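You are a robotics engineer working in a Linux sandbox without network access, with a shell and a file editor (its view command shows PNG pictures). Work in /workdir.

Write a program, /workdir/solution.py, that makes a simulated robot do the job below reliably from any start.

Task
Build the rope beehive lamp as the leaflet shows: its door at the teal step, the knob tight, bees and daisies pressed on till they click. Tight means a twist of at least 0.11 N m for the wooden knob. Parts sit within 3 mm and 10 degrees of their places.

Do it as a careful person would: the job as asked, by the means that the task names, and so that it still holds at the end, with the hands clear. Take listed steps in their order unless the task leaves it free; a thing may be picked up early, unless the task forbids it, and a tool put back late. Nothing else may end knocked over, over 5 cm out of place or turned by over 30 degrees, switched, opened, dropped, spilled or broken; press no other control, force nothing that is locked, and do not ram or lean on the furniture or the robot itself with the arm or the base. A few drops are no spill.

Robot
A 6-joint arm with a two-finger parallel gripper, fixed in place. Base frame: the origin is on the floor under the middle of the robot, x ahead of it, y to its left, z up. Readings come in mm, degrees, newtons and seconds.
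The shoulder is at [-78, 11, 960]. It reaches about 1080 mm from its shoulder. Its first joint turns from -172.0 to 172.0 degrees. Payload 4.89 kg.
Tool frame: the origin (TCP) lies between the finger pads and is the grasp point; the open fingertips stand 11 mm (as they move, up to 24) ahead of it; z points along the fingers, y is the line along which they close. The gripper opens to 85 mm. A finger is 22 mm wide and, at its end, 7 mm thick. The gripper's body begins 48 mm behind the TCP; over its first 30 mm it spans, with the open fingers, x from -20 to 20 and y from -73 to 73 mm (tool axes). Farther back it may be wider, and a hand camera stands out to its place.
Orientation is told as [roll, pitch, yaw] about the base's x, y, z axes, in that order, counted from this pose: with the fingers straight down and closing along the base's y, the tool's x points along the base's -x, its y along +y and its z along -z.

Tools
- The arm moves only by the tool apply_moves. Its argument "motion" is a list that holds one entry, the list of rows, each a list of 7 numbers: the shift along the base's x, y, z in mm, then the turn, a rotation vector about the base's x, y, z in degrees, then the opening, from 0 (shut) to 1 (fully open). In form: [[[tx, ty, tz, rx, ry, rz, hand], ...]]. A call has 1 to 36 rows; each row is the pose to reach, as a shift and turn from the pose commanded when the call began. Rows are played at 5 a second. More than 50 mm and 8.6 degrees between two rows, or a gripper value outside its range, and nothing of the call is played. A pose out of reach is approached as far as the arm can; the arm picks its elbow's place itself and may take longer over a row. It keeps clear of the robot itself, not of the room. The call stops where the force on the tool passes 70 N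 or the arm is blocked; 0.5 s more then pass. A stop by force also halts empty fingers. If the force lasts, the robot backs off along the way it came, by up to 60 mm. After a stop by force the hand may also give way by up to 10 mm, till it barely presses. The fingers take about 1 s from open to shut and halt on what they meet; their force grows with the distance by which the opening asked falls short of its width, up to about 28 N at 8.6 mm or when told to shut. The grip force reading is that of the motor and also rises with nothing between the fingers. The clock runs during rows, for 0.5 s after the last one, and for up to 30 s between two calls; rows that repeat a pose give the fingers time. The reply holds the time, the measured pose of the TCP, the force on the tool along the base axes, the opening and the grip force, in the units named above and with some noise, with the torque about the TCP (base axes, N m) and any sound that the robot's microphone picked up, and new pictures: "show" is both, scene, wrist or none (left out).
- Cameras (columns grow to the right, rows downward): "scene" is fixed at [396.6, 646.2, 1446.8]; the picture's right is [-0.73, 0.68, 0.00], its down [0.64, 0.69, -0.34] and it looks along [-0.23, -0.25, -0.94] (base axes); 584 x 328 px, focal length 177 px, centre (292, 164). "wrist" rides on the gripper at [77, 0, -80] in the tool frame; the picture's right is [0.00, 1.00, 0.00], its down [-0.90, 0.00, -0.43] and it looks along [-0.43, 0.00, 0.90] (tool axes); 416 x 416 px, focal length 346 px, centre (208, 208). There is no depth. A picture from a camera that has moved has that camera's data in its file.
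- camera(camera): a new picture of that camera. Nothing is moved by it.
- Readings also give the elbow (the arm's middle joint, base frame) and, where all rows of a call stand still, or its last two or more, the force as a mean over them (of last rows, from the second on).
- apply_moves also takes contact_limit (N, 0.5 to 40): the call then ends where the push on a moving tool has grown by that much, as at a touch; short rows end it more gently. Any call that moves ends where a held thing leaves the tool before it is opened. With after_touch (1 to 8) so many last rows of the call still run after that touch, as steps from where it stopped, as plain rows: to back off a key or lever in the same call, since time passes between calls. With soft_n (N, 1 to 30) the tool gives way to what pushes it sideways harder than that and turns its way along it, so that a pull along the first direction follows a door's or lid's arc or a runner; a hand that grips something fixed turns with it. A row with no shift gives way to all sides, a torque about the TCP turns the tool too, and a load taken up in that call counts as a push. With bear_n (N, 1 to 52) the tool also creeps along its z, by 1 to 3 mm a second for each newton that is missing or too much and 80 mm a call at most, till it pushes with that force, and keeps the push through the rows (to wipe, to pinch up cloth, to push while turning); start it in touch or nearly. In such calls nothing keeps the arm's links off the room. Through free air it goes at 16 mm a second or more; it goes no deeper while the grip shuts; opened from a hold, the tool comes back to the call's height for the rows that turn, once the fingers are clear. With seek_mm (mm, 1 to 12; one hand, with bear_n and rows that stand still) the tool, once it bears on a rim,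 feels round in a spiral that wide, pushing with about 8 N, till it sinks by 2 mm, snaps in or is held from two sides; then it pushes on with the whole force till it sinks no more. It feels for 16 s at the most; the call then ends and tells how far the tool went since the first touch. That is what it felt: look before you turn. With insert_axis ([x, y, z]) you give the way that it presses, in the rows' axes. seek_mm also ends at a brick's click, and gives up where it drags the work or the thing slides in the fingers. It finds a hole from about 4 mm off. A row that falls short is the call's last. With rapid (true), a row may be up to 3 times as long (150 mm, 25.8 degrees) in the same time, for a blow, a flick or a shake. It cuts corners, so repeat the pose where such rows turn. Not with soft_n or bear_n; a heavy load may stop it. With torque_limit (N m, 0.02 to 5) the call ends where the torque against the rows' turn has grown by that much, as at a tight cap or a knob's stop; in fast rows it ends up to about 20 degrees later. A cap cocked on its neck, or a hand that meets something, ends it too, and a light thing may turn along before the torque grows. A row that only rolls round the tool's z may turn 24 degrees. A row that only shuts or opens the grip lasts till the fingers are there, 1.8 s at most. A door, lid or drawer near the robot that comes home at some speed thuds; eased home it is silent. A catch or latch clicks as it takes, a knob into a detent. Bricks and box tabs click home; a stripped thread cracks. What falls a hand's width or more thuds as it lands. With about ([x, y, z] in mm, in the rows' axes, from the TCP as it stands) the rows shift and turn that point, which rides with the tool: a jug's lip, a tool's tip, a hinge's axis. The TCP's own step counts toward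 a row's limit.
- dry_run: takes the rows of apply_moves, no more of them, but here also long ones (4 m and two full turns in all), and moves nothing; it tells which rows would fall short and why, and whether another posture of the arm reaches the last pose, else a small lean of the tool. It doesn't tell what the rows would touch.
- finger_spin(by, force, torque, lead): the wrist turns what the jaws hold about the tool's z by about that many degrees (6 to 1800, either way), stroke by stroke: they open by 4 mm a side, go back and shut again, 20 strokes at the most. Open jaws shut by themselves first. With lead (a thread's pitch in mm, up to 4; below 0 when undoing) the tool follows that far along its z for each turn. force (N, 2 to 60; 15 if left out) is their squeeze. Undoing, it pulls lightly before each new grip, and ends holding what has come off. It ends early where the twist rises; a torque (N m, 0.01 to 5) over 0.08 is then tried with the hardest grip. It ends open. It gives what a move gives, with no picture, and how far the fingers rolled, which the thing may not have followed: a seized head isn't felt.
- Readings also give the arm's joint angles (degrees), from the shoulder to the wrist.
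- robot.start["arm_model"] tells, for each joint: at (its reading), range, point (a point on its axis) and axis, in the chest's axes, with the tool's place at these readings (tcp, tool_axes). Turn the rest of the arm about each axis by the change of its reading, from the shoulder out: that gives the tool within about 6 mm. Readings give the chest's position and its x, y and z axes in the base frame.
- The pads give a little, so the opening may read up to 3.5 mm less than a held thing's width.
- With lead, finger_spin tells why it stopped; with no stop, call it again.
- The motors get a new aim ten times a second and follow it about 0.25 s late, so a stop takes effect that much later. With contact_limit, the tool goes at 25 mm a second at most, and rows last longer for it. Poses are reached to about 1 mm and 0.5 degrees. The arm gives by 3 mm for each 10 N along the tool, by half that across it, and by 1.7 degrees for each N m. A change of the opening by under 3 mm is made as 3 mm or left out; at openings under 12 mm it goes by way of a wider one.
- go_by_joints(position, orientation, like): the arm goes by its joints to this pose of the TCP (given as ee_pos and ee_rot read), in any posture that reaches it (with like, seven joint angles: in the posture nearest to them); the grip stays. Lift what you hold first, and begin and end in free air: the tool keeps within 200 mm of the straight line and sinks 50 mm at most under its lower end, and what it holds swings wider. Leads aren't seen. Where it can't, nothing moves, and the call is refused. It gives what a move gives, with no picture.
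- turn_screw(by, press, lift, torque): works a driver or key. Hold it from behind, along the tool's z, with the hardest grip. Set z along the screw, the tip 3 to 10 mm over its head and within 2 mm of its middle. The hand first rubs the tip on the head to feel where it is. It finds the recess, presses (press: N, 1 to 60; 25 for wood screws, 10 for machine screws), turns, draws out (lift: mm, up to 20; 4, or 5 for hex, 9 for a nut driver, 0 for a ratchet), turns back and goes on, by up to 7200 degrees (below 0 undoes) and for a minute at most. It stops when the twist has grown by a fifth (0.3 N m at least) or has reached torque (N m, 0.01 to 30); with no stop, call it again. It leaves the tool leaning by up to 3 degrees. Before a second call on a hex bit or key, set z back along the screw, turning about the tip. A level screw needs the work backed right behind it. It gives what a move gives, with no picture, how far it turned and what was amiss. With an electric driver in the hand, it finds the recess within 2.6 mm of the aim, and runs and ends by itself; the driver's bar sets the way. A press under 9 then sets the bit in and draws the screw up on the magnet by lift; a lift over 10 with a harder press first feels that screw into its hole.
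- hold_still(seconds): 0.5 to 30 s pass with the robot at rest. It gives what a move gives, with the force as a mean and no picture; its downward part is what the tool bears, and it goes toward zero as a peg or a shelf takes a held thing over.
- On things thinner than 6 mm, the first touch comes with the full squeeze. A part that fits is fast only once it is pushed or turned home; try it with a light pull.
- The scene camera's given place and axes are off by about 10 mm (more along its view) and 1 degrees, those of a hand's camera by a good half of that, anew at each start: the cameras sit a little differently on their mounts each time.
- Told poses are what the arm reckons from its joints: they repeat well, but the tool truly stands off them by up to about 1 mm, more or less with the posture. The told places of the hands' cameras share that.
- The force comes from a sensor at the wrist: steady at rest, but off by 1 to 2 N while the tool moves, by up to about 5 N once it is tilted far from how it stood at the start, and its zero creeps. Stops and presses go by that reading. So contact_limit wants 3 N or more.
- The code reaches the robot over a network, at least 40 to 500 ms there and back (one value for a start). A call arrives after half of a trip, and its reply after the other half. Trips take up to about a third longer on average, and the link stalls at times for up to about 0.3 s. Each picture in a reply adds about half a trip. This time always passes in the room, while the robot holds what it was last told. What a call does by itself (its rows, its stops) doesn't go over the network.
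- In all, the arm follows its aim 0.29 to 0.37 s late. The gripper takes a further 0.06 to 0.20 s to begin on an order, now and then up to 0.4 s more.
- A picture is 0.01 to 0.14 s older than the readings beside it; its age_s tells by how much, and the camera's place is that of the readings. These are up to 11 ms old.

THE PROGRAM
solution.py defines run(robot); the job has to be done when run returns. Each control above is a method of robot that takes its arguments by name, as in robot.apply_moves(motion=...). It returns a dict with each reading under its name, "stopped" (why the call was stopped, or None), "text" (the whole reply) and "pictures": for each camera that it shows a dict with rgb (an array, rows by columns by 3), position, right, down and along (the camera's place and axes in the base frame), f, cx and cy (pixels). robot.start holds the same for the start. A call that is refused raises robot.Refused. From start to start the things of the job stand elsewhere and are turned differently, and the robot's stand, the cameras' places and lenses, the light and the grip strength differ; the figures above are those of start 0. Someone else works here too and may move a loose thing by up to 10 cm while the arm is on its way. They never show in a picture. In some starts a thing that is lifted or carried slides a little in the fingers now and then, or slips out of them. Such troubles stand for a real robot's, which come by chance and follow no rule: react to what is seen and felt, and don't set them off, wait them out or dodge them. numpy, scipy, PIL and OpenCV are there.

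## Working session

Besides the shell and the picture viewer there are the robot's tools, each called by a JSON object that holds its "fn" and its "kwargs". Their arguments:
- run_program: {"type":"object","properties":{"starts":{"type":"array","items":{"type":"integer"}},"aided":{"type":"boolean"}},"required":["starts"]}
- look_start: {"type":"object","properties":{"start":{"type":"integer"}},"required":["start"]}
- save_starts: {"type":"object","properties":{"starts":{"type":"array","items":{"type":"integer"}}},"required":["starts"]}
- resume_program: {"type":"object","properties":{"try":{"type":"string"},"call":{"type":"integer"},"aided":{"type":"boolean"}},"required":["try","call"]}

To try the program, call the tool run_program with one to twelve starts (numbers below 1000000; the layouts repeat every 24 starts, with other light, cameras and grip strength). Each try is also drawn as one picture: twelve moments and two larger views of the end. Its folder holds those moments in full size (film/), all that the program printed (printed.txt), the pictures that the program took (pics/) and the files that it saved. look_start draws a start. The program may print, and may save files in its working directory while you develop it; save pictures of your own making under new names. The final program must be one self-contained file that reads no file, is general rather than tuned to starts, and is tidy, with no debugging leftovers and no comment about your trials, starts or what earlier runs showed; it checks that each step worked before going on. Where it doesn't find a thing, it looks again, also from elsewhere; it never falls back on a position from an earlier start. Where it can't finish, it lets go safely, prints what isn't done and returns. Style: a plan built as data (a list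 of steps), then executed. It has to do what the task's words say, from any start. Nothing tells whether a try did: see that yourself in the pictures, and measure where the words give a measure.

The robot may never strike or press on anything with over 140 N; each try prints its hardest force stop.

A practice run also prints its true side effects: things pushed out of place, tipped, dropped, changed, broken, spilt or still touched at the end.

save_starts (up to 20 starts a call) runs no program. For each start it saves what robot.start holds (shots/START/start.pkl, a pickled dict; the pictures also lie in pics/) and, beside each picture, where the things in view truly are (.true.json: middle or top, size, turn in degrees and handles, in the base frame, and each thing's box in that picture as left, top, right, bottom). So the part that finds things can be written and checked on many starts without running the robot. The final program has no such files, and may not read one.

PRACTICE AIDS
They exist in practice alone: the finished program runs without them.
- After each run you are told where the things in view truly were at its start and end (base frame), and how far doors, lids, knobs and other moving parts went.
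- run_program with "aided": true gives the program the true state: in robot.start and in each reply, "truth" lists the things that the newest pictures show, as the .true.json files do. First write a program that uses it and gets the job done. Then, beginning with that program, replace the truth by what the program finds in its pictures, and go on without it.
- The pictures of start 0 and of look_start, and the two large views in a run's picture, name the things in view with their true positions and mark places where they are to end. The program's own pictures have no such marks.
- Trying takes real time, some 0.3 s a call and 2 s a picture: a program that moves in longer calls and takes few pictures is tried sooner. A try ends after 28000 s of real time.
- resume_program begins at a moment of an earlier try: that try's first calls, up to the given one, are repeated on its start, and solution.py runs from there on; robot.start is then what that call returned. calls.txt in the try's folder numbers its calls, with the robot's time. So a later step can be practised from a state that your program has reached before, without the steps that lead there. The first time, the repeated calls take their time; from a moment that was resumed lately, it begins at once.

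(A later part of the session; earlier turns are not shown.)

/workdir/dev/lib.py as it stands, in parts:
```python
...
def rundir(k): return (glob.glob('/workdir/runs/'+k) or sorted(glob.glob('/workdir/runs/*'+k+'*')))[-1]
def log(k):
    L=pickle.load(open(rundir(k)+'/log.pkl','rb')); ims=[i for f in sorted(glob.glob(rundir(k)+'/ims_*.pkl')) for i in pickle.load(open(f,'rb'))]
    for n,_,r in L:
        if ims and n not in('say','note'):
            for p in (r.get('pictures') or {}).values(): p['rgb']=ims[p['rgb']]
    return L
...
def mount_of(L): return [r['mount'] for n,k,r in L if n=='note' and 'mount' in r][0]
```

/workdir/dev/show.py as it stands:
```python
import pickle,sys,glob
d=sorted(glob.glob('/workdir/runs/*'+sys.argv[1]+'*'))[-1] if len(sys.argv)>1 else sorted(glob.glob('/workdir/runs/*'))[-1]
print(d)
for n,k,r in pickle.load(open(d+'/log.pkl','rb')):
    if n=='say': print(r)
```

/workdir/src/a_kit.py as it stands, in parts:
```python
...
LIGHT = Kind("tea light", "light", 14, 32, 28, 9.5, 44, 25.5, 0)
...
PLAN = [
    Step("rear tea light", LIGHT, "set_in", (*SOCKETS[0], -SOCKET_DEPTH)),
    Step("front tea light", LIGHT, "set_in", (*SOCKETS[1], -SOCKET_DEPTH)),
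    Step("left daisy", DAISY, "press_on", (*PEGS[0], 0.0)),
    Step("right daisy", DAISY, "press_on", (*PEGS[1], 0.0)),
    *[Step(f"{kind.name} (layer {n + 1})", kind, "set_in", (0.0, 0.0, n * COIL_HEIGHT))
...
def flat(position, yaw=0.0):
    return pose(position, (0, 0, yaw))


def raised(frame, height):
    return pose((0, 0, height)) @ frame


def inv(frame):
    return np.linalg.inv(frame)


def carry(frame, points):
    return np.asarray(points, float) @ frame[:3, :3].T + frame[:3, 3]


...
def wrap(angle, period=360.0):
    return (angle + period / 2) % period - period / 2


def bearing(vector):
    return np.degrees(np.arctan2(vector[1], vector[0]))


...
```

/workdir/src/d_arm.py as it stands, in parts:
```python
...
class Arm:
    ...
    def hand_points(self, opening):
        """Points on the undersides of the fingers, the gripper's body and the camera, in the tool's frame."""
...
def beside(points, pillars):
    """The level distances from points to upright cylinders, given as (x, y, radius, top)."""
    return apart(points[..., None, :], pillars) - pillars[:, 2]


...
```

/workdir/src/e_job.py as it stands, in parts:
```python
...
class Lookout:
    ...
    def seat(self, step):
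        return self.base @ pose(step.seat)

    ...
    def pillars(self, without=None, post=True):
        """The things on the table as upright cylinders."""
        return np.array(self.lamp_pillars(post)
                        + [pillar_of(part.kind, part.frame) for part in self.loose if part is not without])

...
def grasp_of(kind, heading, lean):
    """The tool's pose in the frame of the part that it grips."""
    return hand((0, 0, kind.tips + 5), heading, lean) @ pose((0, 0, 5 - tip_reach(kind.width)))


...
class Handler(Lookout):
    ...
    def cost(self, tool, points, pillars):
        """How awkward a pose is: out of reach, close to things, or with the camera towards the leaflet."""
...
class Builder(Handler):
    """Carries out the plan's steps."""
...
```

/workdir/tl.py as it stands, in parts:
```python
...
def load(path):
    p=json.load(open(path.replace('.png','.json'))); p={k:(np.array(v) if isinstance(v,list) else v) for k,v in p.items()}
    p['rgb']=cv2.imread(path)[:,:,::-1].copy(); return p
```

```bash
cd /workdir; cat dev/lib.py; python3 dev/show.py 032_start24 | awk '/SPOIL bee on the tall/{f=1} f' | cut -c1-220 | head -50; python3 dev/show.py 032_start24 | grep "calib" 
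```

```text
import pickle,glob,sys,numpy as np,cv2
np.set_printoptions(precision=2,suppress=True,linewidth=160)
import types
S=types.ModuleType('S'); sys.modules['S']=S
exec(compile(''.join(open(f).read() for f in sorted(glob.glob('/workdir/src/*.py'))),'src','exec'),S.__dict__)
globals().update({k:v for k,v in S.__dict__.items() if not k.startswith('__')})
def rundir(k): return (glob.glob('/workdir/runs/'+k) or sorted(glob.glob('/workdir/runs/*'+k+'*')))[-1]
def log(k):
    L=pickle.load(open(rundir(k)+'/log.pkl','rb')); ims=[i for f in sorted(glob.glob(rundir(k)+'/ims_*.pkl')) for i in pickle.load(open(f,'rb'))]
    for n,_,r in L:
        if ims and n not in('say','note'):
            for p in (r.get('pictures') or {}).values(): p['rgb']=ims[p['rgb']]
    return L
def toolof(r): return pose(r['ee_pos'])@pose(turn=Rotation.from_euler('xyz',r['ee_rot'],degrees=True).as_rotvec(degrees=True))@hand((0,0,0),0)
def sheet(ims,n=4,size=416,path='/workdir/m.png'):
    ims=[cv2.resize(np.ascontiguousarray(i[:,:,::-1]).clip(0,255).astype(np.uint8),(size,size*i.shape[0]//i.shape[1]),interpolation=cv2.INTER_AREA if size<i.shape[1] else cv2.INTER_CUBIC) for i in ims]
    ims+=[ims[0]*0]*(-len(ims)%n); cv2.imwrite(path,np.vstack([np.hstack(ims[i:i+n]) for i in range(0,len(ims),n)]))
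def pics(L):
    out=[];last=None
    for i,(n,k,r) in enumerate(L):
        if n!='say' and 'ee_pos' in r: last=r
        if n=='camera': out.append(dict(i=i,pic=r['pictures'][k['camera']],cam=k['camera'],tool=toolof(last),opening=last['opening'],truth=r.get('truth'),after=L[i+1][2] if i+1<len(L) and L[i+1][0]=='say' else ''))
    return out
def draw(view,outlines,frame,box=None,S=4,reach=2):
    if box is None:
        c=view.project(frame[:3,3]+[0,0,10]).round().astype(int); box=(c[0]-55,c[1]-55,110)
    x,y,w=box; x=int(np.clip(x,0,view.size[0]-w)); y=int(np.clip(y,0,view.size[1]-w))
    crop=view.rgb[y:y+w,x:x+w]; im=cv2.resize((crop*min(2,230/np.percentile(crop,99))).clip(0,255).astype(np.uint8),None,fx=S,fy=S,interpolation=cv2.INTER_CUBIC)
    for o in outlines:
        for p in trace(view,o,frame)[1]: cv2.circle(im,tuple((((p-[x,y]+.5)*S-.5)*16).astype(int)),14,(255,0,0),-1,cv2.LINE_AA,4)
    return im

def told_mount(s): return inv(toolof(s))@camera_of(s['pictures']['wrist'])
KINDS = {'battery tea light': LIGHT, 'wooden daisy': DAISY, 'resin bee': BEE, 'wooden knob': KNOB, **{k.name.replace(' ', ' rope '): k for k in COILS}}
def pics(L):
    out=[];last=None
    for i,(n,k,r) in enumerate(L):
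        if n not in('say','note') and 'ee_pos' in r: last=r
        if n=='camera':
            nxt=[r2 for n2,k2,r2 in L[i+1:i+2] if n2=='say']
            out.append(dict(i=i,pic=r['pictures'][k['camera']],cam=k['camera'],tool=toolof(last),opening=last['opening'],truth=r.get('truth'),after=nxt[0] if nxt else ''))
    return out
def mount_of(L): return [r['mount'] for n,k,r in L if n=='note' and 'mount' in r][0]
SPOIL bee on the tall stem ('path', 0.95, (3.0, 0.0, 0.0))
  carry [521.38 442.38 766.77] [519.27 708.25 887.9 ] 10 [48, 48, 48, 48, 48, 48, 48, 48, 48, 48, 66, 86, 106, 126, 146, 148, 148]
   drop from [66.67 57.23 88.73]
TROUBLE bee on the tall stem spoiled on purpose
  refind
  base [-0.36  0.18 -0.  ] -0.30 0.96
  inspect [-0.41 -0.05  0.42] [ 0.08 -0.36  5.57] 0.23
  refind
  base [ 0.08  0.03 -0.  ] 0.07 0.97
examine bee [518.85 708.41 841.78] -> [483.04 723.79 782.18] tilt 99 yaw 114 sunk -4.0 merit 0.33
  hunt [([507.0, 802.0, 740.0], 0.47), ([537.0, 715.0, 740.0], 0.46), ([594.0, 772.0, 740.0], 0.44), ([606.0, 727.0, 740.0], 0.43)]
  hunt [([543.0, 757.0, 740.0], 0.5), ([582.0, 766.0, 740.0], 0.5), ([597.0, 730.0, 740.0], 0.43), ([423.0, 343.0, 740.0], 0.38)]
  hunt [([377.0, 628.0, 740.0], 0.42), ([-31.0, 811.0, 740.0], 0.42), ([344.0, 661.0, 740.0], 0.4), ([374.0, 658.0, 740.0], 0.37)]
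  hunt []
  hunt [([513.0, 811.0, 740.0], 0.53), ([507.0, 781.0, 740.0], 0.49), ([528.0, 745.0, 740.0], 0.47), ([588.0, 748.0, 740.0], 0.45)]
  hunt [([538.0, 739.0, 740.0], 0.46), ([586.0, 748.0, 740.0], 0.43), ([583.0, 778.0, 740.0], 0.39), ([610.0, 727.0, 740.0], 0.38)]
  hunt [([675.0, 676.0, 740.0], 0.35)]
  hunt [([523.0, 242.0, 740.0], 0.32), ([388.0, 377.0, 740.0], 0.3), ([658.0, 326.0, 740.0], 0.3), ([475.0, 290.0, 740.0], 0.3)]
  hunt [([213.0, 561.0, 740.0], 0.33), ([165.0, 609.0, 740.0], 0.31), ([141.0, 633.0, 740.0], 0.31), ([39.0, 735.0, 740.0], 0.31)]
  hunt []
  hunt [([324.0, 722.0, 740.0], 0.39), ([447.0, 614.0, 740.0], 0.37), ([348.0, 665.0, 740.0], 0.37), ([360.0, 632.0, 740.0], 0.36)]
  hunt [([508.0, 641.0, 740.0], 0.44), ([391.0, 626.0, 740.0], 0.39), ([445.0, 281.0, 740.0], 0.35), ([532.0, 662.0, 740.0], 0.35)]
  hunt [([528.0, 730.0, 740.0], 0.48), ([597.0, 736.0, 740.0], 0.46), ([510.0, 814.0, 740.0], 0.43), ([561.0, 739.0, 740.0], 0.42)]
  hunt [([329.0, 734.0, 740.0], 0.38), ([353.0, 788.0, 740.0], 0.35)]
  hunt [([521.0, 660.0, 740.0], 0.5), ([575.0, 768.0, 740.0], 0.47), ([533.0, 696.0, 740.0], 0.45), ([611.0, 729.0, 740.0], 0.38)]
  scan  | lost []
  scan  | lost []
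  scan  | lost []
  scan  | lost []
  scan  | lost []
  scan  | lost []
  scan  | lost []
  scan  | lost []
  scan  | lost []
  scan  | lost []
  scan  | lost []
  scan knob 1.85 | lost []
  scan  | lost []
  scan  | lost []
TROUBLE bee on the tall stem no bee is to be seen
  refind
  base [-0.33 -0.32 -0.  ] -0.06 0.96
  inspect [-0.43 -0.07  3.89] [ 0.25 -0.49  7.05] 0.22
  refind
  base [ 0.46 -0.27 -0.  ] 0.08 0.95
examine bee [518.52 707.94 841.78] -> [480.37 732.13 787.08] tilt 87 yaw 106 sunk -10.7 merit 0.31
  hunt [([513.0, 811.0, 740.0], 0.5), ([537.0, 718.0, 740.0], 0.48), ([561.0, 754.0, 740.0], 0.44), ([603.0, 733.0, 740.0], 0.44)]
  hunt [([582.0, 768.0, 740.0], 0.49), ([543.0, 756.0, 740.0], 0.45), ([594.0, 735.0, 740.0], 0.42), ([423.0, 342.0, 740.0], 0.39)]
  hunt [([383.0, 625.0, 740.0], 0.43), ([359.0, 676.0, 740.0], 0.41), ([-28.0, 808.0, 740.0], 0.4), ([359.0, 643.0, 740.0], 0.4)]
  hunt [([135.0, 637.0, 740.0], 0.31)]
calib [-5.95 -4.89  2.58] [ 0.03 -0.05 -0.64] [432.57 715.98 771.86] -44.90653574868524 0.2816968337502246
calib [-6.05 -4.67  2.69] [ 0.07 -0.04 -0.62] [432.7  716.02 771.78] -44.929975777774246 0.3123680644928636
```

View /workdir/runs/032_start24/film.png

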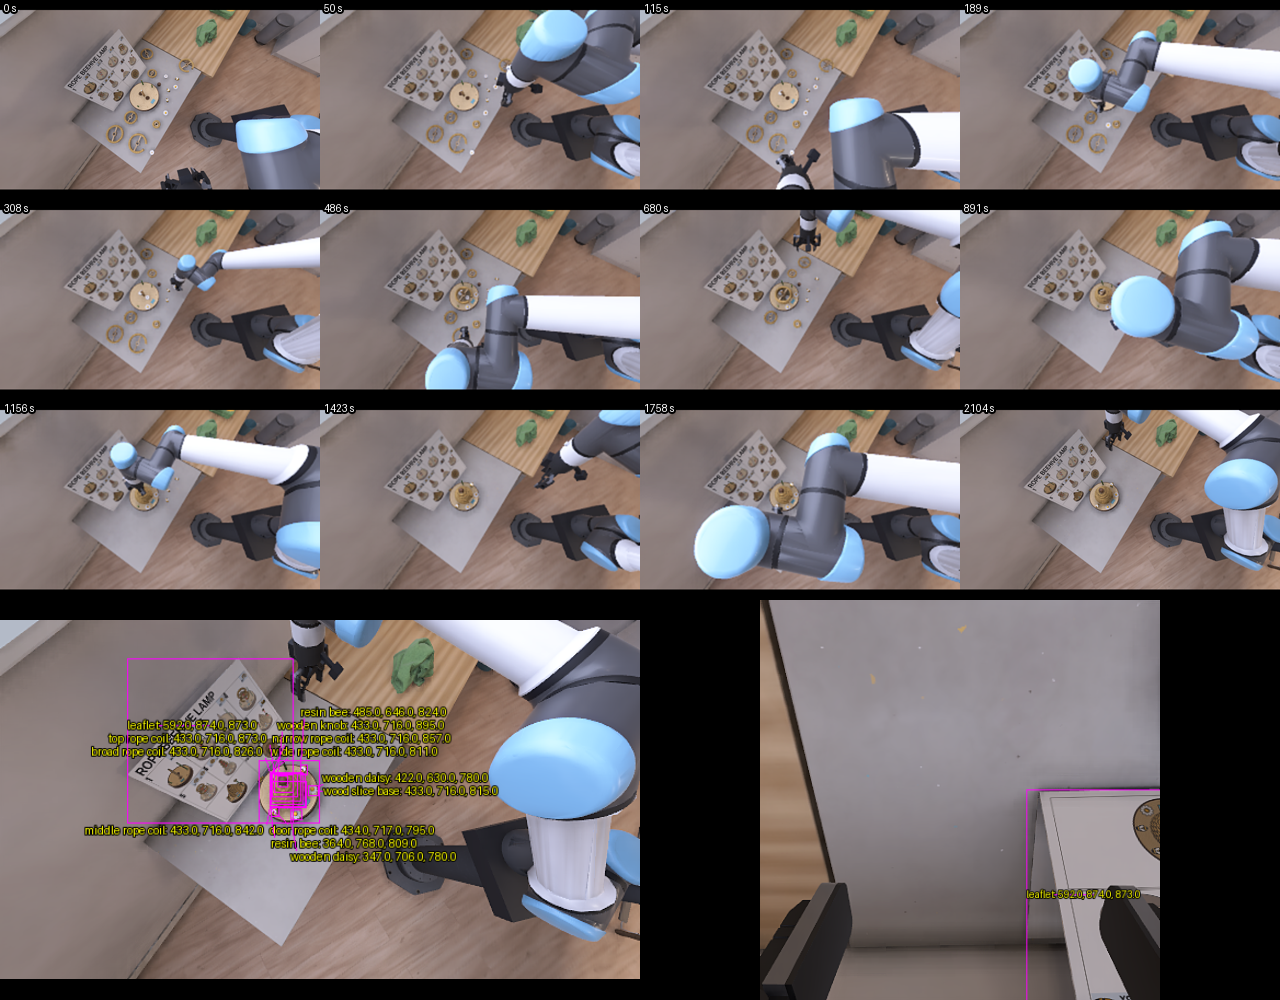

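```bash
cd /workdir; python3 dev/show.py 032_start26 | awk '/SPOIL/{f=1} f' | cut -c1-200 | grep -v "^  scan\|^  base\|refind\|confirm" | head -50; python3 dev/show.py 032_start26 | grep "calib"; python3 dev/show.py 032_start25 | grep -B14 "TROUBLE front tea light the tea light does not\|TROUBLE knob the knob has sh" | cut -c1-200
```

```text
SPOIL rear tea light ('path', 0.93, (4.0, -2.0, 0.0))
  carry [468.16 217.26 773.42] [695.79 249.48 817.3 ] 6 [53, 53, 53, 53, 53, 53, 53, 53, 53, 53, 53, 53, 53, 63, 63, 71, 71, 71, 71, 82, 102, 122, 142, 161, 178, 188, 188, 188, 188]
   drop from [  9.4   18.46 123.16]
TROUBLE rear tea light spoiled on purpose
  inspect [-0.14 -0.08 -8.66] [ 0.09 -0.21  0.29] 0.23
examine tea light [693.05 250.56 767.72] -> [684.23 273.06 783.68] tilt 95 yaw 14 sunk 0.2 merit 0.42
  hunt [([677.0, 280.0, 741.0], 0.63), ([746.0, 295.0, 741.0], 0.61), ([713.0, 301.0, 741.0], 0.59), ([725.0, 262.0, 741.0], 0.59)]
examine tea light [676.98 280.39 740.72] -> [654.31 316.67 794.16] tilt 140 yaw 167 sunk -1.8 merit 0.36
examine tea light [745.98 295.39 740.72] -> [788.19 297.71 761.4 ] tilt 101 yaw 110 sunk -3.4 merit 0.54
  hunt [([694.0, 284.0, 741.0], 0.62), ([790.0, 122.0, 741.0], 0.62), ([736.0, 260.0, 741.0], 0.61), ([727.0, 299.0, 741.0], 0.59)]
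examine tea light [694.   284.01 740.72] -> [665.5  325.14 795.74] tilt 150 yaw -91 sunk -0.2 merit 0.37
examine tea light [790.   122.01 740.72] -> [742.68 112.96 754.82] tilt 89 yaw -24 sunk 4.6 merit 0.45
  hunt [([718.0, 270.0, 741.0], 0.6), ([451.0, 555.0, 741.0], 0.58), ([661.0, 237.0, 741.0], 0.54), ([496.0, 177.0, 741.0], 0.54)]
examine tea light [718.2  270.3  740.72] -> [702.05 262.15 805.27] tilt 92 yaw -18 sunk -23.0 merit 0.42
examine tea light [451.2  555.3  740.72] -> [457.72 573.77 755.13] tilt 89 yaw -29 sunk 2.9 merit 0.52
  hunt [([565.0, 240.0, 741.0], 0.57), ([697.0, 336.0, 741.0], 0.56), ([676.0, 264.0, 741.0], 0.56), ([787.0, 318.0, 741.0], 0.55)]
  hunt [([771.0, 191.0, 741.0], 0.67), ([663.0, 152.0, 741.0], 0.65), ([756.0, 245.0, 741.0], 0.62), ([798.0, 56.0, 741.0], 0.55)]
examine tea light [770.68 190.99 740.72] -> [772.55 190.97 741.91] tilt 2 yaw -11 sunk -1.2 merit 0.84
take rear tea light [454.76  89.27 740.72] 0 cost 10.1 lean 10 -110.0
  refit [-0.85 -0.12 -0.  ] -0.42 0.94
  grip 27.6 8.2
  gripped [ 3.06 -0.27 32.95] [ 2.84  0.   32.99] -2.22 0.76
  carry [450.7   89.14 773.42] [695.82 249.57 817.7 ] 6 [53, 53, 53, 53, 53, 54, 54, 54, 54, 54, 54, 54, 54, 54, 54, 54, 53, 53, 53, 53, 61, 63, 71, 71, 71, 88, 108, 128, 148, 168, 188, 188, 188, 188]
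  held [ 0.68  0.1  -0.57] [-0.32  0.59  0.06] 0.71 27.6
    shift 0.1 px
  lower [0. 0.] [ 0.12  0.34 -0.19] [-0.7  0.3  0.6]
  inspect [ 0.04 -0.05  0.09] [-0.22  0.25  0.87] 0.89
take front tea light [771.98 191.27 740.72] 0 cost 21.5 lean 10 90.0
  refit [ 0.09 -0.11  0.  ] -4.92 0.93
  touch [ -5.92   0.11 -34.27] [0.8 0.  0.1]
TROUBLE front tea light the fingers met something beside the tea light
  hunt [([773.0, 191.0, 741.0], 0.7), ([812.0, 194.0, 741.0], 0.64), ([797.0, 110.0, 741.0], 0.64), ([866.0, 185.0, 741.0], 0.63)]
examine tea light [773.1  190.7  740.72] -> [772.26 192.64 741.7 ] tilt 4 yaw -50 sunk 0.6 merit 0.83
take front tea light [772.23 191.28 740.72] 0 cost 19.4 lean 10 90.0
  refit [-0.35  0.14  0.  ] 2.88 0.91
  touch [ -5.13   0.27 -32.28] [-1.2  0.   0.4]
TROUBLE front tea light the fingers met something beside the tea light
  hunt [([772.0, 191.0, 741.0], 0.7), ([811.0, 191.0, 741.0], 0.65), ([799.0, 110.0, 741.0], 0.64), ([865.0, 185.0, 741.0], 0.63)]
examine tea light [772.01 191.21 740.72] -> [771.97 192.95 741.7 ] tilt 4 yaw -22 sunk 0.5 merit 0.84
take front tea light [772.18 191.3  740.72] 0 cost 20.1 lean 10 90.0
  refit [ 0.22 -0.33  0.  ] -3.95 0.97
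  touch [ -5.45  -0.31 -31.31] [-0.3 -0.1  0.6]
TROUBLE front tea light the fingers met something beside the tea light
  hunt [([772.0, 191.0, 741.0], 0.72), ([811.0, 191.0, 741.0], 0.64), ([868.0, 185.0, 741.0], 0.63), ([802.0, 107.0, 741.0], 0.62)]
examine tea light [772.07 191.12 740.72] -> [772.04 192.86 741.7 ] tilt 4 yaw -22 sunk 0.5 merit 0.84
take front tea light [771.69 191.51 740.72] 0 cost 23.3 lean 10 90.0
  refit [ 0.56 -0.42  0.  ] 8.80 0.93
  touch [ -5.32   0.02 -28.69] [-0.2  0.6  0.1]
TROUBLE front tea light the fingers met something beside the tea light
  hunt [([771.0, 189.0, 741.0], 0.66), ([801.0, 108.0, 741.0], 0.64), ([813.0, 189.0, 741.0], 0.64), ([843.0, 195.0, 741.0], 0.63)]
calib [ 3.51 -8.98 -0.76] [-0.23 -0.14  0.36] [663.01 250.5  772.87] -89.87698137837175 0.25242167990996633
calib [ 3.63 -9.52 -0.44] [-0.3  -0.16  0.36] [663.03 250.46 772.72] -89.90678571551678 0.24082321305129062
  held [ 1.78  0.12 -0.99] [-0.32  7.77  0.24] 0.62 28.0
    shift 2.0 px
  base [-0.04  0.05 -0.  ] -0.07 0.82
  lower [1.81 1.8 ] [0.37 2.93 5.01] [1.6 0.5 1.2]
  carry [376.5  658.47 813.83] [374.29 656.6  813.89] 6 [185, 185, 165]
  held [ 0.75 -0.18 -0.64] [ 0.28  1.41 -0.06] 0.64 28.0
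    shift 0.5 px
  base [-0.02 -0.1  -0.  ] 0.06 0.81
  lower [-2.69 -2.65] [-0.39 -3.47  4.62] [1.2 0.  0.7]
  carry [371.57 654.26 814.1 ] [374.23 656.51 813.89] 6 [75, 75, 74]
  held [ 1.45  0.24 -1.2 ] [-0.67  5.53  0.31] 0.63 28.0
    shift 1.7 px
  base [-0.01  0.34  0.  ] 0.01 0.83
  lower [2.68 2.67] [0.5  3.42 5.51] [1.8 0.  1. ]
TROUBLE front tea light the tea light does not go onto its seat
--
    shift 0.0 px
  base [-0.3  -0.09 -0.  ] -0.02 0.90
  lower [0. 0.] [ 0.51  0.21 -0.3 ] [-1.07 -0.5   3.54]
  inspect [ 0.31  0.23 -0.01] [-0.03  0.18  0.58] 0.95
  scan knob 1.97 | lost []
  confirm []
  scan knob 1.98 | lost []
  confirm ['0.3']
take knob [541.64 569.72 739.54] 0 cost 2.7 lean 0 105.0
  refit [ 0.48 -0.08 -0.  ] -0.95 1.00
  grip 28.0 17.6
  gripped [ 0.51 -0.48 28.56] [ 0.64 -0.26 28.56] -2.66 0.64
  carry [542.12 569.63 768.03] [398.43 681.88 929.1 ] 10 [54, 74, 94, 114, 134, 154, 174, 182, 188, 190, 190]
  held [ 5.71 -0.68 -2.1 ] [ 4.8  -2.14  0.05] 0.35 28.0
TROUBLE knob the knob has shifted in the fingers
```

```bash
cd /workdir; python3 dev/show.py 032_start25 | awk '/take front tea/{f=1} f' | cut -c1-200 | grep -v "^  scan\|^  base\|refind\|confirm\|carry" | head -40; python3 - <<'E'
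import sys; sys.path.insert(0,'/workdir/dev')
from lib import *
L=pickle.load(open(rundir('032_start26')+'/log.pkl','rb'))
for i,(n,k,r) in enumerate(L):
    if n=='say' and r.startswith('  touch'):
        for n2,k2,r2 in L[i-1:i]: print(r2['text'][:700])
        break
last=None
for n,k,r in L:
    if n=='camera':
        for t in r.get('truth') or []:
            if 'leaflet' in t['name'] and t['centre']!=last: last=t['centre']; print(t)
E
```

```text
take front tea light [160.22 738.01 739.54] 0 cost 11.3 lean 10 90.0
  refit [-0.27 -0.64 -0.  ] 4.01 0.95
  grip 28.0 5.9
  gripped [ 2.93 -0.35 32.94] [ 2.43 -0.23 33.03] 3.09 0.66
  held [ 2.86  0.08 -1.98] [-0.61  6.89  0.08] 0.67 28.0
    shift 1.5 px
  lower [0. 0.] [ 0.22 -0.63  3.95] [1.4 0.6 0.5]
  held [-0.37  0.19  0.31] [-0.14 -1.89  0.06] 0.62 28.0
    shift 0.9 px
  lower [-0.88 -0.88] [-0.42 -1.32  3.15] [ 1.9 -0.2  0.6]
  held [-1.24  0.18  0.88] [-0.28 -4.6   0.13] 0.63 28.0
    shift 1.5 px
  lower [0.88 0.88] [-0.25  1.75  4.85] [1.6 0.3 1. ]
  held [-0.27  0.29  0.12] [-0.61 -1.68  0.19] 0.59 28.0
    shift 0.6 px
  lower [-0.91  0.93] [-0.31 -0.61  3.73] [ 1.5 -0.6  0.9]
  held [-1.3   0.25  0.86] [-0.4  -4.84  0.17] 0.59 28.0
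    shift 1.5 px
  lower [ 0.92 -0.92] [0.69 0.61 4.26] [1.7 0.  0.8]
  held [-1.34 -0.32  0.13] [ 1.96 -5.5  -0.46] 0.55 28.0
    shift 0.8 px
  lower [-1.76 -1.75] [ 0.05 -2.65  4.12] [0.8 0.1 0.8]
  held [ 1.78  0.12 -0.99] [-0.32  7.77  0.24] 0.62 28.0
    shift 2.0 px
  lower [1.81 1.8 ] [0.37 2.93 5.01] [1.6 0.5 1.2]
  held [ 0.75 -0.18 -0.64] [ 0.28  1.41 -0.06] 0.64 28.0
    shift 0.5 px
  lower [-2.69 -2.65] [-0.39 -3.47  4.62] [1.2 0.  0.7]
  held [ 1.45  0.24 -1.2 ] [-0.67  5.53  0.31] 0.63 28.0
    shift 1.7 px
  lower [2.68 2.67] [0.5  3.42 5.51] [1.8 0.  1. ]
TROUBLE front tea light the tea light does not go onto its seat
put [233.76 651.19 739.54] cost -91 lean 0 room 42
  down [0.05 0.74 0.61] [1.6 0.1 1.5] [66.8, 40.0, 0.0, 108.7, 171.7, 98.4, 19.8]
  hunt [([234.0, 654.0, 740.0], 0.79), ([156.0, 642.0, 740.0], 0.62), ([246.0, 582.0, 740.0], 0.59), ([276.0, 741.0, 740.0], 0.58)]
examine tea light [233.76 654.14 739.54] -> [237.01 653.74 741.8 ] tilt 9 yaw -33 sunk 1.9 merit 0.89
take front tea light [234.64 651.85 739.54] 0 cost 11.4 lean 10 90.0
  refit [-0.01 -0.62 -0.  ] -2.29 0.93
  grip 27.2 4.2
  gripped [ 2.37  0.07 33.34] [ 2.04 -0.2  33.4 ] -4.04 0.65
t: 378.5
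ee_pos: [774.9, 189.4, 808.2]
ee_rot: [0.0, -9.4, 149.9]
contact_force: [0.8, 0.0, 0.1]
wrist_torque: [0.0, 0.12, 0.0]
opening: 44.0
finger_force: 0.0
joint angles: [2.7, 47.4, 0.0, 71.1, 110.6, 85.0, -147.5]
elbow: [372.0, 22.0, 1247.9]
joints allow a turn about the tool's z of: [320.0, -20.0]
chest position: [0.0, 0.0, 960.1]
chest axes: [[1.0, 0.0, 0.0], [0.0, 1.0, 0.0], [0.0, 0.0, 1.0]]
stopped in row 5: the force on the tool changed by as much as was asked; the commanded pose now lies on the row's line, as far along as the tool got
```

```bash
cd /workdir; python3 - <<'E'
import sys,json; sys.path.insert(0,'/workdir/dev')
from lib import *
for d in sorted(glob.glob('shots/*'),key=lambda s:int(s.split('/')[1])):
    T={}
    for f in glob.glob(d+'/pics/*.true.json'):
        j=json.load(open(f)); 
        for t in (j if isinstance(j,list) else j.get('things',[])): T[t['name']]=t
    b=[t for n,t in T.items() if 'base' in n]; l=[t for n,t in T.items() if 'leaflet' in n]
    if b and l:
        b,l=b[0],l[0]; B=flat(b['centre'],b['yaw'])
        print(d,b['centre'],b['yaw'],'| leaflet in base',carry(inv(B),l['centre']).round(),wrap(l['yaw']-b['yaw']),'outward-rel %.0f'%wrap(bearing(np.array(b['centre'])-[-78,11,0])-b['yaw']-90), l['size'])
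E
for r in runs/0{2,3}*; do [ -f $r/log.pkl ] && python3 - $r <<'E'
import sys,pickle,re,numpy as np
L=pickle.load(open(sys.argv[1]+'/log.pkl','rb')); last=None; lastl=None; step='-'
for n,k,r in L:
    if n=='say' and r.startswith('take'): step=r[:30]
    if n=='camera':
        for t in r.get('truth') or []:
            if 'base' in t['name']:
                c=np.array(t['centre'])
                if last is not None and np.linalg.norm(c-last)>6: print(sys.argv[1],'base',last,c,t['yaw'],step)
                last=c
            if 'leaflet' in t['name']:
                c=np.array(t['centre'])
                if lastl is not None and np.linalg.norm(c-lastl)>6: print(sys.argv[1],'leaflet',lastl,c,step)
                lastl=c
E
done
```

```text
runs/023_start7 base [713. 250. 815.] [709. 280. 815.] -90.0 -
runs/025_start7 base [713. 250. 815.] [706. 231. 815.] -100.0 take bee on the middle stem [5
runs/025_start7 base [706. 231. 815.] [695. 212. 815.] -109.0 take bee on the middle stem [5
runs/029_start13 leaflet [556. 839. 873.] [527. 868. 873.] take broad coil (layer 4) [771
runs/032_start29 base [708. 284. 815.] [656. 342. 815.] -93.0 -
```

```bash
cd /workdir; ls shots | head -30; ls -R shots/0 | head; cat $(find shots/0 -name "*.true.json" | head -1) | head -c 700; echo; python3 dev/show.py 029_start13 | grep -B12 -A12 "take broad" | cut -c1-200
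```

```text
0
1
10
11
12
13
14
15
16
17
18
19
2
20
21
22
23
3
4
5
6
7
8
9
shots/0:
pics
start.pkl

shots/0/pics:
000_scene.json
000_scene.png
000_scene.true.json
000_wrist.json
000_wrist.png
{"time_s": 0.0, "things": [{"name": "wood slice base", "centre": [433.0, 716.0, 815.0], "size": [216.0, 216.0, 149.0], "yaw": -45.0, "tilt": 0, "foot_top_z": [740.0, 889.0], "box": [269, 364, 364, 416]}, {"name": "battery tea light", "centre": [557.0, 525.0, 756.0], "size": [28.0, 28.0, 32.0], "yaw": 34.0, "tilt": 0, "foot_top_z": [740.0, 772.0]}, {"name": "battery tea light", "centre": [54.0, 735.0, 756.0], "size": [28.0, 28.0, 32.0], "yaw": 13.0, "tilt": 0, "foot_top_z": [740.0, 772.0], "box": [390, 188, 416, 216]}, {"name": "door rope coil", "centre": [128.0, 819.0, 748.0], "size": [124.0, 123.0, 16.0], "yaw": -36.0, "tilt": 0, "foot_top_z": [740.0, 755.0], "box": [405, 240, 416, 286]}, {
  grip 22.1 24.7
  gripped [ 0.13  0.28 29.63] [ 0.03 -0.04 29.62] 0.16 0.88
  carry [ 97.19 747.54 770.03] [397.11 672.39 930.8 ] 12 [50, 50, 50, 50, 50, 50, 50, 50, 51, 71, 91, 111, 131, 151, 171, 191, 191, 191, 191, 191, 191]
  held [ 0.08 -0.01 -0.05] [ 0.12  0.2  -0.01] 0.86 22.1
    shift 0.1 px
  base [ 0.35 -0.33 -0.  ] -0.07 0.94
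  lower [0. 0.] [-0.1   0.21 11.2 ] [0.12 0.73 0.23]
  inspect [ 0.14 -0.16  0.55] [ 0.18  0.01 -0.38] 0.92
  scan broad 1.84 | lost []
  confirm []
  scan broad 1.81 | lost []
  confirm ['0.7']
take broad coil (layer 4) [771.57 563.75 740.17] -91 cost 1.1 lean 0 180.0
  refit [-0.16 -0.08  0.  ] 0.34 1.00
  grip 22.1 24.5
  gripped [ 0.1  -0.19 29.33] [ 0.37 -0.02 29.32] -0.04 0.81
  carry [771.5  563.9  769.03] [396.89 672.02 930.5 ] 12 [50, 50, 50, 50, 50, 50, 57, 57, 70, 90, 110, 130, 150, 150, 150, 170, 190, 190, 190, 190, 190]
  held [ 0.17 -0.01 -0.13] [0.15 0.26 0.58] 0.83 22.1
    shift 0.1 px
  base [-0.38  0.02 -0.  ] 0.01 0.95
  lower [0. 0.] [ 0.41  0.47 -0.2 ] [-0.33  0.09  3.54]
  inspect [ 0.25  0.13 -0.38] [-0.08  0.19  0.17] 0.83
  scan middle 1.85 top 1.84 | lost []
  confirm []
  scan top 1.84 middle 1.84 | lost []
```

```bash
cd /workdir; python3 - <<'E'
import sys,json; sys.path.insert(0,'/workdir/dev')
from lib import *
done=set()
for d in sorted(glob.glob('runs/0[23]*')):
    s=int(d.split('start')[-1])
    if s%24 in done or not glob.glob(d+'/log.pkl'): continue
    L=pickle.load(open(d+'/log.pkl','rb')); b=l=None
    for n,k,r in L:
        if n in('camera','start'):
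            for t in r.get('truth') or []:
                if 'base' in t['name'] and b is None: b=t
                if 'leaflet' in t['name'] and l is None: l=t
    if b and l:
        done.add(s%24); B=flat(b['centre'],b['yaw'])
        print(s,b['centre'],b['yaw'],'| leaflet in base',carry(inv(B),l['centre']).round(),wrap(l['yaw']-b['yaw']),'outward-rel %.0f'%wrap(bearing(np.array(b['centre'])-[-78,11,0])-b['yaw']-90), l['size'], l['tilt'])
E
```

```text
31 [713.0, 250.0, 815.0] -90.0 | leaflet in base [  0. 224.  58.] 0.0 outward-rel 17 [420.0, 193.0, 265.0] 0
13 [396.0, 672.0, 815.0] -45.0 | leaflet in base [ -5. 231.  58.] 0.0 outward-rel 9 [420.0, 193.0, 265.0] 0
19 [713.0, 250.0, 815.0] -90.0 | leaflet in base [  0. 224.  58.] 0.0 outward-rel 17 [420.0, 193.0, 265.0] 0
24 [433.0, 716.0, 815.0] -45.0 | leaflet in base [  1. 224.  58.] 0.0 outward-rel 9 [420.0, 193.0, 265.0] 0
28 [663.0, 250.0, 815.0] -90.0 | leaflet in base [  0. 224.  58.] 0.0 outward-rel 18 [420.0, 193.0, 265.0] 0
```

```bash
cd /workdir; for k in 029_start13 029_start15 029_start16 031_start19 031_start20 031_start21 031_start22 032_start26 032_start27; do python3 dev/show.py $k | grep -A4 "^take .* tea" | grep "carry\|^take" | sed -e 's/\[[-0-9. ]*\] \[[-0-9. ]*\]//' | cut -c1-170; done; python3 - <<'E'
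import sys; sys.path.insert(0,'/workdir/dev')
from lib import *
L=pickle.load(open(rundir('032_start26')+'/log.pkl','rb'))
class R: start=L[0][2]
b=Builder(R); b.base=flat((663,250,772),-90); b.table=740; b.arm.mount=mount_of(L)
for step in PLAN[:2]:
  for d in (-30,-20,-10,0,10,20,30):
    ch=bearing(-np.array(step.seat))+d
    goal=raised(b.seat(step),17)@grasp_of(LIGHT,ch,10)
    pts=b.arm.hand_points(28); P=b.pillars()
    c=np.maximum(beside(carry(goal,pts),P),carry(goal,pts)[:,2:]-P[:,3])
    i,j=np.unravel_index(c.argmin(),c.shape)
    print(step.name,d,'%.1f'%c.min(),pts[i],P[j],'seat cost %.1f'%b.cost(b.seat(step)@grasp_of(LIGHT,ch,10),b.arm.hand_points(36),P))
E
```

```text
take rear tea light [223.37 547.55 740.17] 0 cost 10.0 lean 10 -110.0
  carry  6 [53, 53, 53, 53, 53, 53, 53, 53, 53, 53, 53, 53, 53, 53, 53, 53, 53, 53, 53, 61, 81, 101, 101, 101, 100, 120, 140, 160, 180, 188, 188, 188, 188]
take front tea light [ 99.   683.92 740.17] 0 cost 10.0 lean 10 90.0
  carry  6 [53, 53, 53, 53, 53, 53, 53, 53, 71, 71, 71, 71, 71, 77, 77]
take rear tea light [571.21  41.49 740.05] 0 cost 10.0 lean 10 -110.0
  carry  6 [52, 52, 52, 52, 52, 52, 52, 52, 56, 57, 58, 58, 58, 52, 52, 52, 52, 52, 52, 59, 70, 70, 77, 97, 101, 120, 120, 120, 102, 82, 76, 76]
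take front tea light [500.45 104.98 740.05] 0 cost 10.0 lean 10 90.0
  carry  6 [52, 52, 52, 52, 52, 52, 52, 52, 59, 70, 70, 70, 70, 70, 76, 76]
take rear tea light [496.37  44.89 739.5 ] 0 cost 10.1 lean 10 -110.0
  carry  6 [53, 53, 53, 53, 53, 53, 71, 71, 71, 71, 71, 77, 77]
take front tea light [483.32 449.79 739.5 ] 0 cost 11.1 lean 10 90.0
  carry  6 [53, 53, 53, 53, 54, 54, 54, 54, 54, 54, 54, 54, 54, 56, 57, 57, 57, 56, 55, 54, 62, 82, 102, 120, 120, 140, 148, 148, 148, 148, 168, 188, 188, 188, 188]
take rear tea light [560.5  290.41 740.27] 0 cost 10.9 lean 10 -110.0
  carry  6 [53, 53, 53, 53, 53, 53, 53, 53, 53, 63, 63, 63, 63, 71, 71, 86, 106, 106, 106, 106, 106, 106, 120, 140, 160, 180, 188, 188, 188, 188]
take front tea light [616.33 403.69 740.27] 0 cost 12.2 lean 10 90.0
  carry  6 [53, 53, 53, 53, 53, 53, 71, 71, 71, 71, 71, 77, 77]
take rear tea light [207.33 595.99 740.46] 0 cost 11.0 lean 10 -110.0
  carry  6 [53, 53, 53, 53, 53, 53, 53, 53, 53, 53, 53, 62, 82, 102, 102, 102, 102, 102, 102, 102, 108, 128, 148, 168, 188, 188, 188, 188]
take front tea light [102.2  588.42 740.46] 0 cost 10.0 lean 10 90.0
  carry  6 [53, 53, 53, 53, 53, 59, 71, 71, 71, 71, 71, 77, 77]
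take rear tea light [431.78 379.87 739.79] 0 cost 10.0 lean 10 -110.0
  carry  6 [54, 54, 54, 54, 54, 55, 55, 55, 55, 55, 55, 54, 54, 54, 54, 54, 54, 72, 72, 89, 109, 129, 149, 169, 189, 189, 189, 189]
take front tea light [514.42 472.96 739.79] 0 cost 11.1 lean 10 90.0
  carry  6 [53, 53, 53, 53, 53, 53, 53, 71, 71, 71, 71, 71, 71, 77, 77]
take rear tea light [190.38 588.76 739.52] 0 cost 10.9 lean 10 -110.0
  carry  6 [53, 53, 53, 53, 53, 53, 53, 53, 53, 53, 53, 53, 53, 53, 59, 79, 99, 99, 100, 100, 100, 100, 108, 128, 148, 168, 188, 188, 188, 188]
take front tea light [136.96 637.69 739.52] 0 cost 11.0 lean 10 90.0
  carry  6 [53, 53, 53, 53, 70, 70, 70, 70, 70, 76, 76]
take rear tea light [511.4  252.8  740.72] 0 cost 10.7 lean 10 -110.0
take rear tea light [471.87 218.37 740.72] 0 cost 10.0 lean 10 -110.0
take rear tea light [454.76  89.27 740.72] 0 cost 10.1 lean 10 -110.0
  carry  6 [53, 53, 53, 53, 53, 54, 54, 54, 54, 54, 54, 54, 54, 54, 54, 54, 53, 53, 53, 53, 61, 63, 71, 71, 71, 88, 108, 128, 148, 168, 188, 188, 188, 188]
take front tea light [771.98 191.27 740.72] 0 cost 21.5 lean 10 90.0
take front tea light [772.23 191.28 740.72] 0 cost 19.4 lean 10 90.0
take front tea light [772.18 191.3  740.72] 0 cost 20.1 lean 10 90.0
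take front tea light [771.69 191.51 740.72] 0 cost 23.3 lean 10 90.0
take front tea light [771.88 191.19 740.72] 0 cost 22.2 lean 10 90.0
take rear tea light [545.9  314.5  739.63] 0 cost 10.7 lean 10 -110.0
take rear tea light [563.47 372.76 739.63] 0 cost 11.1 lean 10 -110.0
  carry  6 [53, 53, 53, 53, 53, 53, 53, 59, 59, 59, 59, 53, 61, 81, 101, 101, 101, 101, 101, 101, 108, 128, 148, 168, 188, 188, 188, 188]
take front tea light [611.8  372.93 739.63] 0 cost 12.0 lean 10 90.0
  carry  6 [53, 53, 59, 71, 71, 71, 71, 71, 77, 77]
rear tea light -30 4.0 [-20.    17.   -16.52] [663.  250.    8.5 889. ] seat cost 29.4
rear tea light -20 7.6 [-20.    17.   -16.52] [663.  250.    8.5 889. ] seat cost 29.8
rear tea light -10 11.3 [-20.    17.   -16.52] [663.  250.    8.5 889. ] seat cost 36.7
rear tea light 0 12.0 [ 20.    56.72 -48.  ] [718.92 183.35   4.   848.5 ] seat cost 115.7
rear tea light 10 11.3 [-20.   -17.   -16.52] [663.  250.    8.5 889. ] seat cost inf
rear tea light 20 7.6 [-20.   -17.   -16.52] [663.  250.    8.5 889. ] seat cost 37.2
rear tea light 30 4.0 [-20.   -17.   -16.52] [663.  250.    8.5 889. ] seat cost 46.5
front tea light -30 4.0 [-20.    17.   -16.52] [663.  250.    8.5 889. ] seat cost 25.3
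front tea light -20 7.6 [-20.    17.   -16.52] [663.  250.    8.5 889. ] seat cost 25.0
front tea light -10 11.3 [-20.    17.   -16.52] [663.  250.    8.5 889. ] seat cost 24.7
front tea light 0 13.7 [-20.    -3.78 -48.  ] [663.  250.    8.5 889. ] seat cost 24.5
front tea light 10 11.3 [-20.   -17.   -16.52] [663.  250.    8.5 889. ] seat cost 24.3
front tea light 20 7.6 [-20.   -17.   -16.52] [663.  250.    8.5 889. ] seat cost 24.3
front tea light 30 4.0 [-20.   -17.   -16.52] [663.  250.    8.5 889. ] seat cost 24.5
```

```bash
cd /workdir; python3 - <<'E'
import sys,re; sys.path.insert(0,'/workdir/dev')
from lib import *
num=lambda s:[float(x) for x in re.findall(r'-?\d+\.?\d*',s)]
rows={}
for d in sorted(glob.glob('runs/0[23]*')):
    if not glob.glob(d+'/log.pkl'): continue
    Sx=[r for n,k,r in pickle.load(open(d+'/log.pkl','rb')) if n=='say']
    step=None; first=False
    for i,s in enumerate(Sx):
        if s.startswith('take'): step=s; first=True
        if s.startswith('  held') and first:
            first=False; v=num(s)
            px=num(Sx[i+1])[0] if Sx[i+1].startswith('    shift') else -1
            nxt=[t for t in Sx[i+1:i+5] if t.startswith('  lower') or t.startswith('TROUBLE')]
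            fam=[f for f in('tea','daisy','coil','knob','bee') if f in step][0]
            rows.setdefault(fam,[]).append((d[5:],v[:3],v[3:6],v[6],px,nxt[0][:60] if nxt else ''))
for fam,R in rows.items():
    rot=np.array([np.linalg.norm(r[2]) for r in R]); print(fam,len(R),'rot pct',np.percentile(rot,[50,75,90,95]))
    for r in R:
        if np.linalg.norm(r[2])>3.5 or r[4]>2 or r[3]<0.5: print('   ',*r)
E
```

```text
daisy 45 rot pct [1.89 3.95 5.55 7.08]
    026_start31 [1.85, 0.63, -3.03] [-4.74, -3.58, -1.25] 0.73 0.1   lower [0. 0.] [ 0.39 -0.74  8.28] [ 0.6 -0.4  1.2]
    029_start14 [0.53, -0.05, -0.29] [0.07, 0.78, 12.23] 0.68 0.5   lower [0. 0.] [ 0.01 -0.56  5.19] [-0.7 -0.3  0.7]
    029_start14 [1.64, -0.25, -2.25] [1.03, -1.71, 3.43] 0.71 0.4   lower [0. 0.] [-0.3  0.3  1.1] [ 0.1 -0.1  0.9]
    029_start16 [0.28, 0.64, -0.88] [-2.44, -2.19, -2.85] 0.83 0.9   lower [0. 0.] [ 0.09 -0.08  4.7 ] [ 0.3 -0.2  0.4]
    029_start17 [-0.07, 0.28, -0.64] [-1.28, -3.73, -0.24] 0.69 0.4   lower [0. 0.] [ 0.3  -0.39  4.4 ] [ 0.8  0.  -0.1]
    029_start17 [0.19, 0.28, -1.62] [-1.3, -2.24, -3.25] 0.65 1.8   lower [0. 0.] [-0.39 -0.26  3.1 ] [ 0.5 -0.6  0.3]
    029_start18 [1.48, -0.34, -2.48] [0.5, -4.28, 2.74] 0.52 1.4   lower [0. 0.] [ 0.33 -0.31  6.53] [-0.2  0.   0.2]
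    031_start19 [0.86, 0.18, -1.42] [-0.37, -2.31, -2.65] 0.64 0.5   lower [0. 0.] [0.35 0.02 1.2 ] [ 0.6 -0.1  0.6]
    031_start21 [0.21, 0.43, -1.18] [-2.24, -4.51, -2.62] 0.79 0.6   lower [0. 0.] [-0.29 -0.61  5.57] [-0.6  0.1  0.4]
    031_start22 [1.09, -0.6, -2.91] [3.55, -6.39, 0.54] 0.78 0.5   lower [0. 0.] [1.05 0.11 7.46] [ 1.2 -0.6  0.2]
    031_start23 [0.75, 0.23, -1.57] [-0.9, -3.28, -3.09] 0.73 0.4   lower [0. 0.] [0.13 0.09 1.2 ] [ 0.5  0.6 -0.2]
    032_start27 [1.76, 0.24, -3.06] [-1.47, -5.01, -1.18] 0.72 0.1   lower [0. 0.] [0.18 0.63 8.96] [-0.4  0.2  0.1]
    032_start27 [0.28, 0.25, -1.83] [-0.82, -7.69, -2.01] 0.74 0.5   lower [0. 0.] [-0.23 -0.44  5.48] [-0.8 -0.2 -0.4]
    032_start29 [1.05, 0.31, -1.71] [-1.45, -1.75, -3.12] 0.77 0.3   lower [0. 0.] [-0.28  0.12  1.4 ] [0.1 0.2 1.4]
coil 154 rot pct [0.5  0.78 1.35 1.7 ]
    021_start7 [-0.01, -0.16, 4.82] [0.3, -0.2, 0.54] 0.8 7.6 TROUBLE door coil (layer 1) the part slipped out of the fing
    025_start7 [1.52, -0.12, 3.57] [0.72, 4.82, 0.06] 0.61 7.2   lower [0. 0.] [0.53 0.26 0.54] [0.5 0.3 0.6]
    026_start9 [0.29, -0.09, 2.86] [0.17, 0.44, -0.45] 0.82 4.9   lower [0. 0.] [ 0.34  0.03 25.63] [-0.14  0.35  0.35]
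    029_start15 [0.27, -0.17, 6.94] [0.48, 0.15, 0.03] 0.71 11.7 
    029_start15 [0.07, 0.06, 2.16] [-0.19, 0.3, -0.09] 0.81 4.0   lower [0. 0.] [-0.24  0.26  0.04] [-2.11 -0.83  4.29]
    031_start20 [-0.26, -0.12, 0.95] [0.26, -3.71, 0.77] 0.81 2.2   lower [0. 0.] [0.3  0.15 0.43] [-0.4 -0.4  0.4]
    032_start25 [0.77, 0.0, 1.94] [-0.09, 3.08, -0.68] 0.75 5.1   lower [0. 0.] [ 0.22  0.37 25.12] [-0.4  -0.15 -0.42]
    032_start29 [0.91, 0.01, 2.35] [-0.2, 4.67, 0.34] 0.73 4.0   lower [0. 0.] [-0.19  0.32 40.88] [ 0.16 -0.06  0.38]
tea 44 rot pct [0.74 1.12 2.02 3.07]
    026_start9 [3.99, -0.01, 0.17] [0.03, -0.31, -0.01] 0.89 9.5   lower [0. 0.] [-0.29 -0.11  0.34] [-0.1 -0.8  1.1]
    029_start18 [1.3, 0.03, -1.17] [-0.05, 3.81, 0.03] 0.65 1.2   lower [0. 0.] [-0.04  0.19 -0.19] [-0.58 -0.43  4.26]
    032_start25 [2.86, 0.08, -1.98] [-0.61, 6.89, 0.08] 0.67 1.5   lower [0. 0.] [ 0.22 -0.63  3.95] [1.4 0.6 0.5]
knob 20 rot pct [0.48 0.66 1.06 2.3 ]
    029_start17 [0.13, 0.21, 2.26] [-0.75, -0.01, 0.0] 0.82 4.7   lower [0. 0.] [0.45 0.28 7.14] [ 1.1 -0.4  0.6]
    031_start20 [-0.21, 0.04, -2.07] [-0.03, -0.77, -0.0] 0.84 3.9   lower [0. 0.] [-0.11  0.27  7.07] [ 0.1 -0.4  0.3]
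    032_start25 [5.71, -0.68, -2.1] [4.8, -2.14, 0.05] 0.35 -1 TROUBLE knob the knob has shifted in the fingers
    032_start29 [-0.28, 0.01, 3.12] [0.12, 0.02, -0.0] 0.85 4.4   lower [0. 0.] [0.03 0.37 6.59] [-0.3  0.   0.5]
bee 58 rot pct [1.75 2.36 3.48 6.21]
    025_start7 [-0.89, -0.31, 0.09] [-0.24, -1.66, -4.86] 0.65 1.6   lower [0. 0.] [-0.08  0.03  0.21] [0.6 0.5 1.6]
    029_start15 [0.5, -0.38, -0.54] [0.55, 3.46, 6.89] 0.7 1.1   lower [0. 0.] [-0.34  0.23  1.58] [-0.8  0.2  1.4]
    029_start15 [-0.66, -0.63, -0.09] [0.27, -1.8, -6.03] 0.69 2.0   lower [0. 0.] [ 0.29  0.1  -0.42] [-1.2 -0.7 -1.6]
    029_start17 [0.05, 0.07, -0.86] [-2.21, -0.79, -6.56] 0.7 1.5   lower [0. 0.] [ 0.35 -0.02  0.67] [ 0.2 -0.8 -0.9]
    032_start24 [0.62, 0.01, -0.2] [-0.58, 3.65, 0.01] 0.7 0.2   lower [0. 0.] [-0.09  0.03  1.1 ] [ 0.4 -0.4  1.4]
    032_start25 [-0.21, 0.58, -0.29] [-0.38, -1.1, 6.09] 0.73 1.9   lower [0. 0.] [ 0.51 -0.05  1.3 ] [-0.6  0.3  0.8]
```

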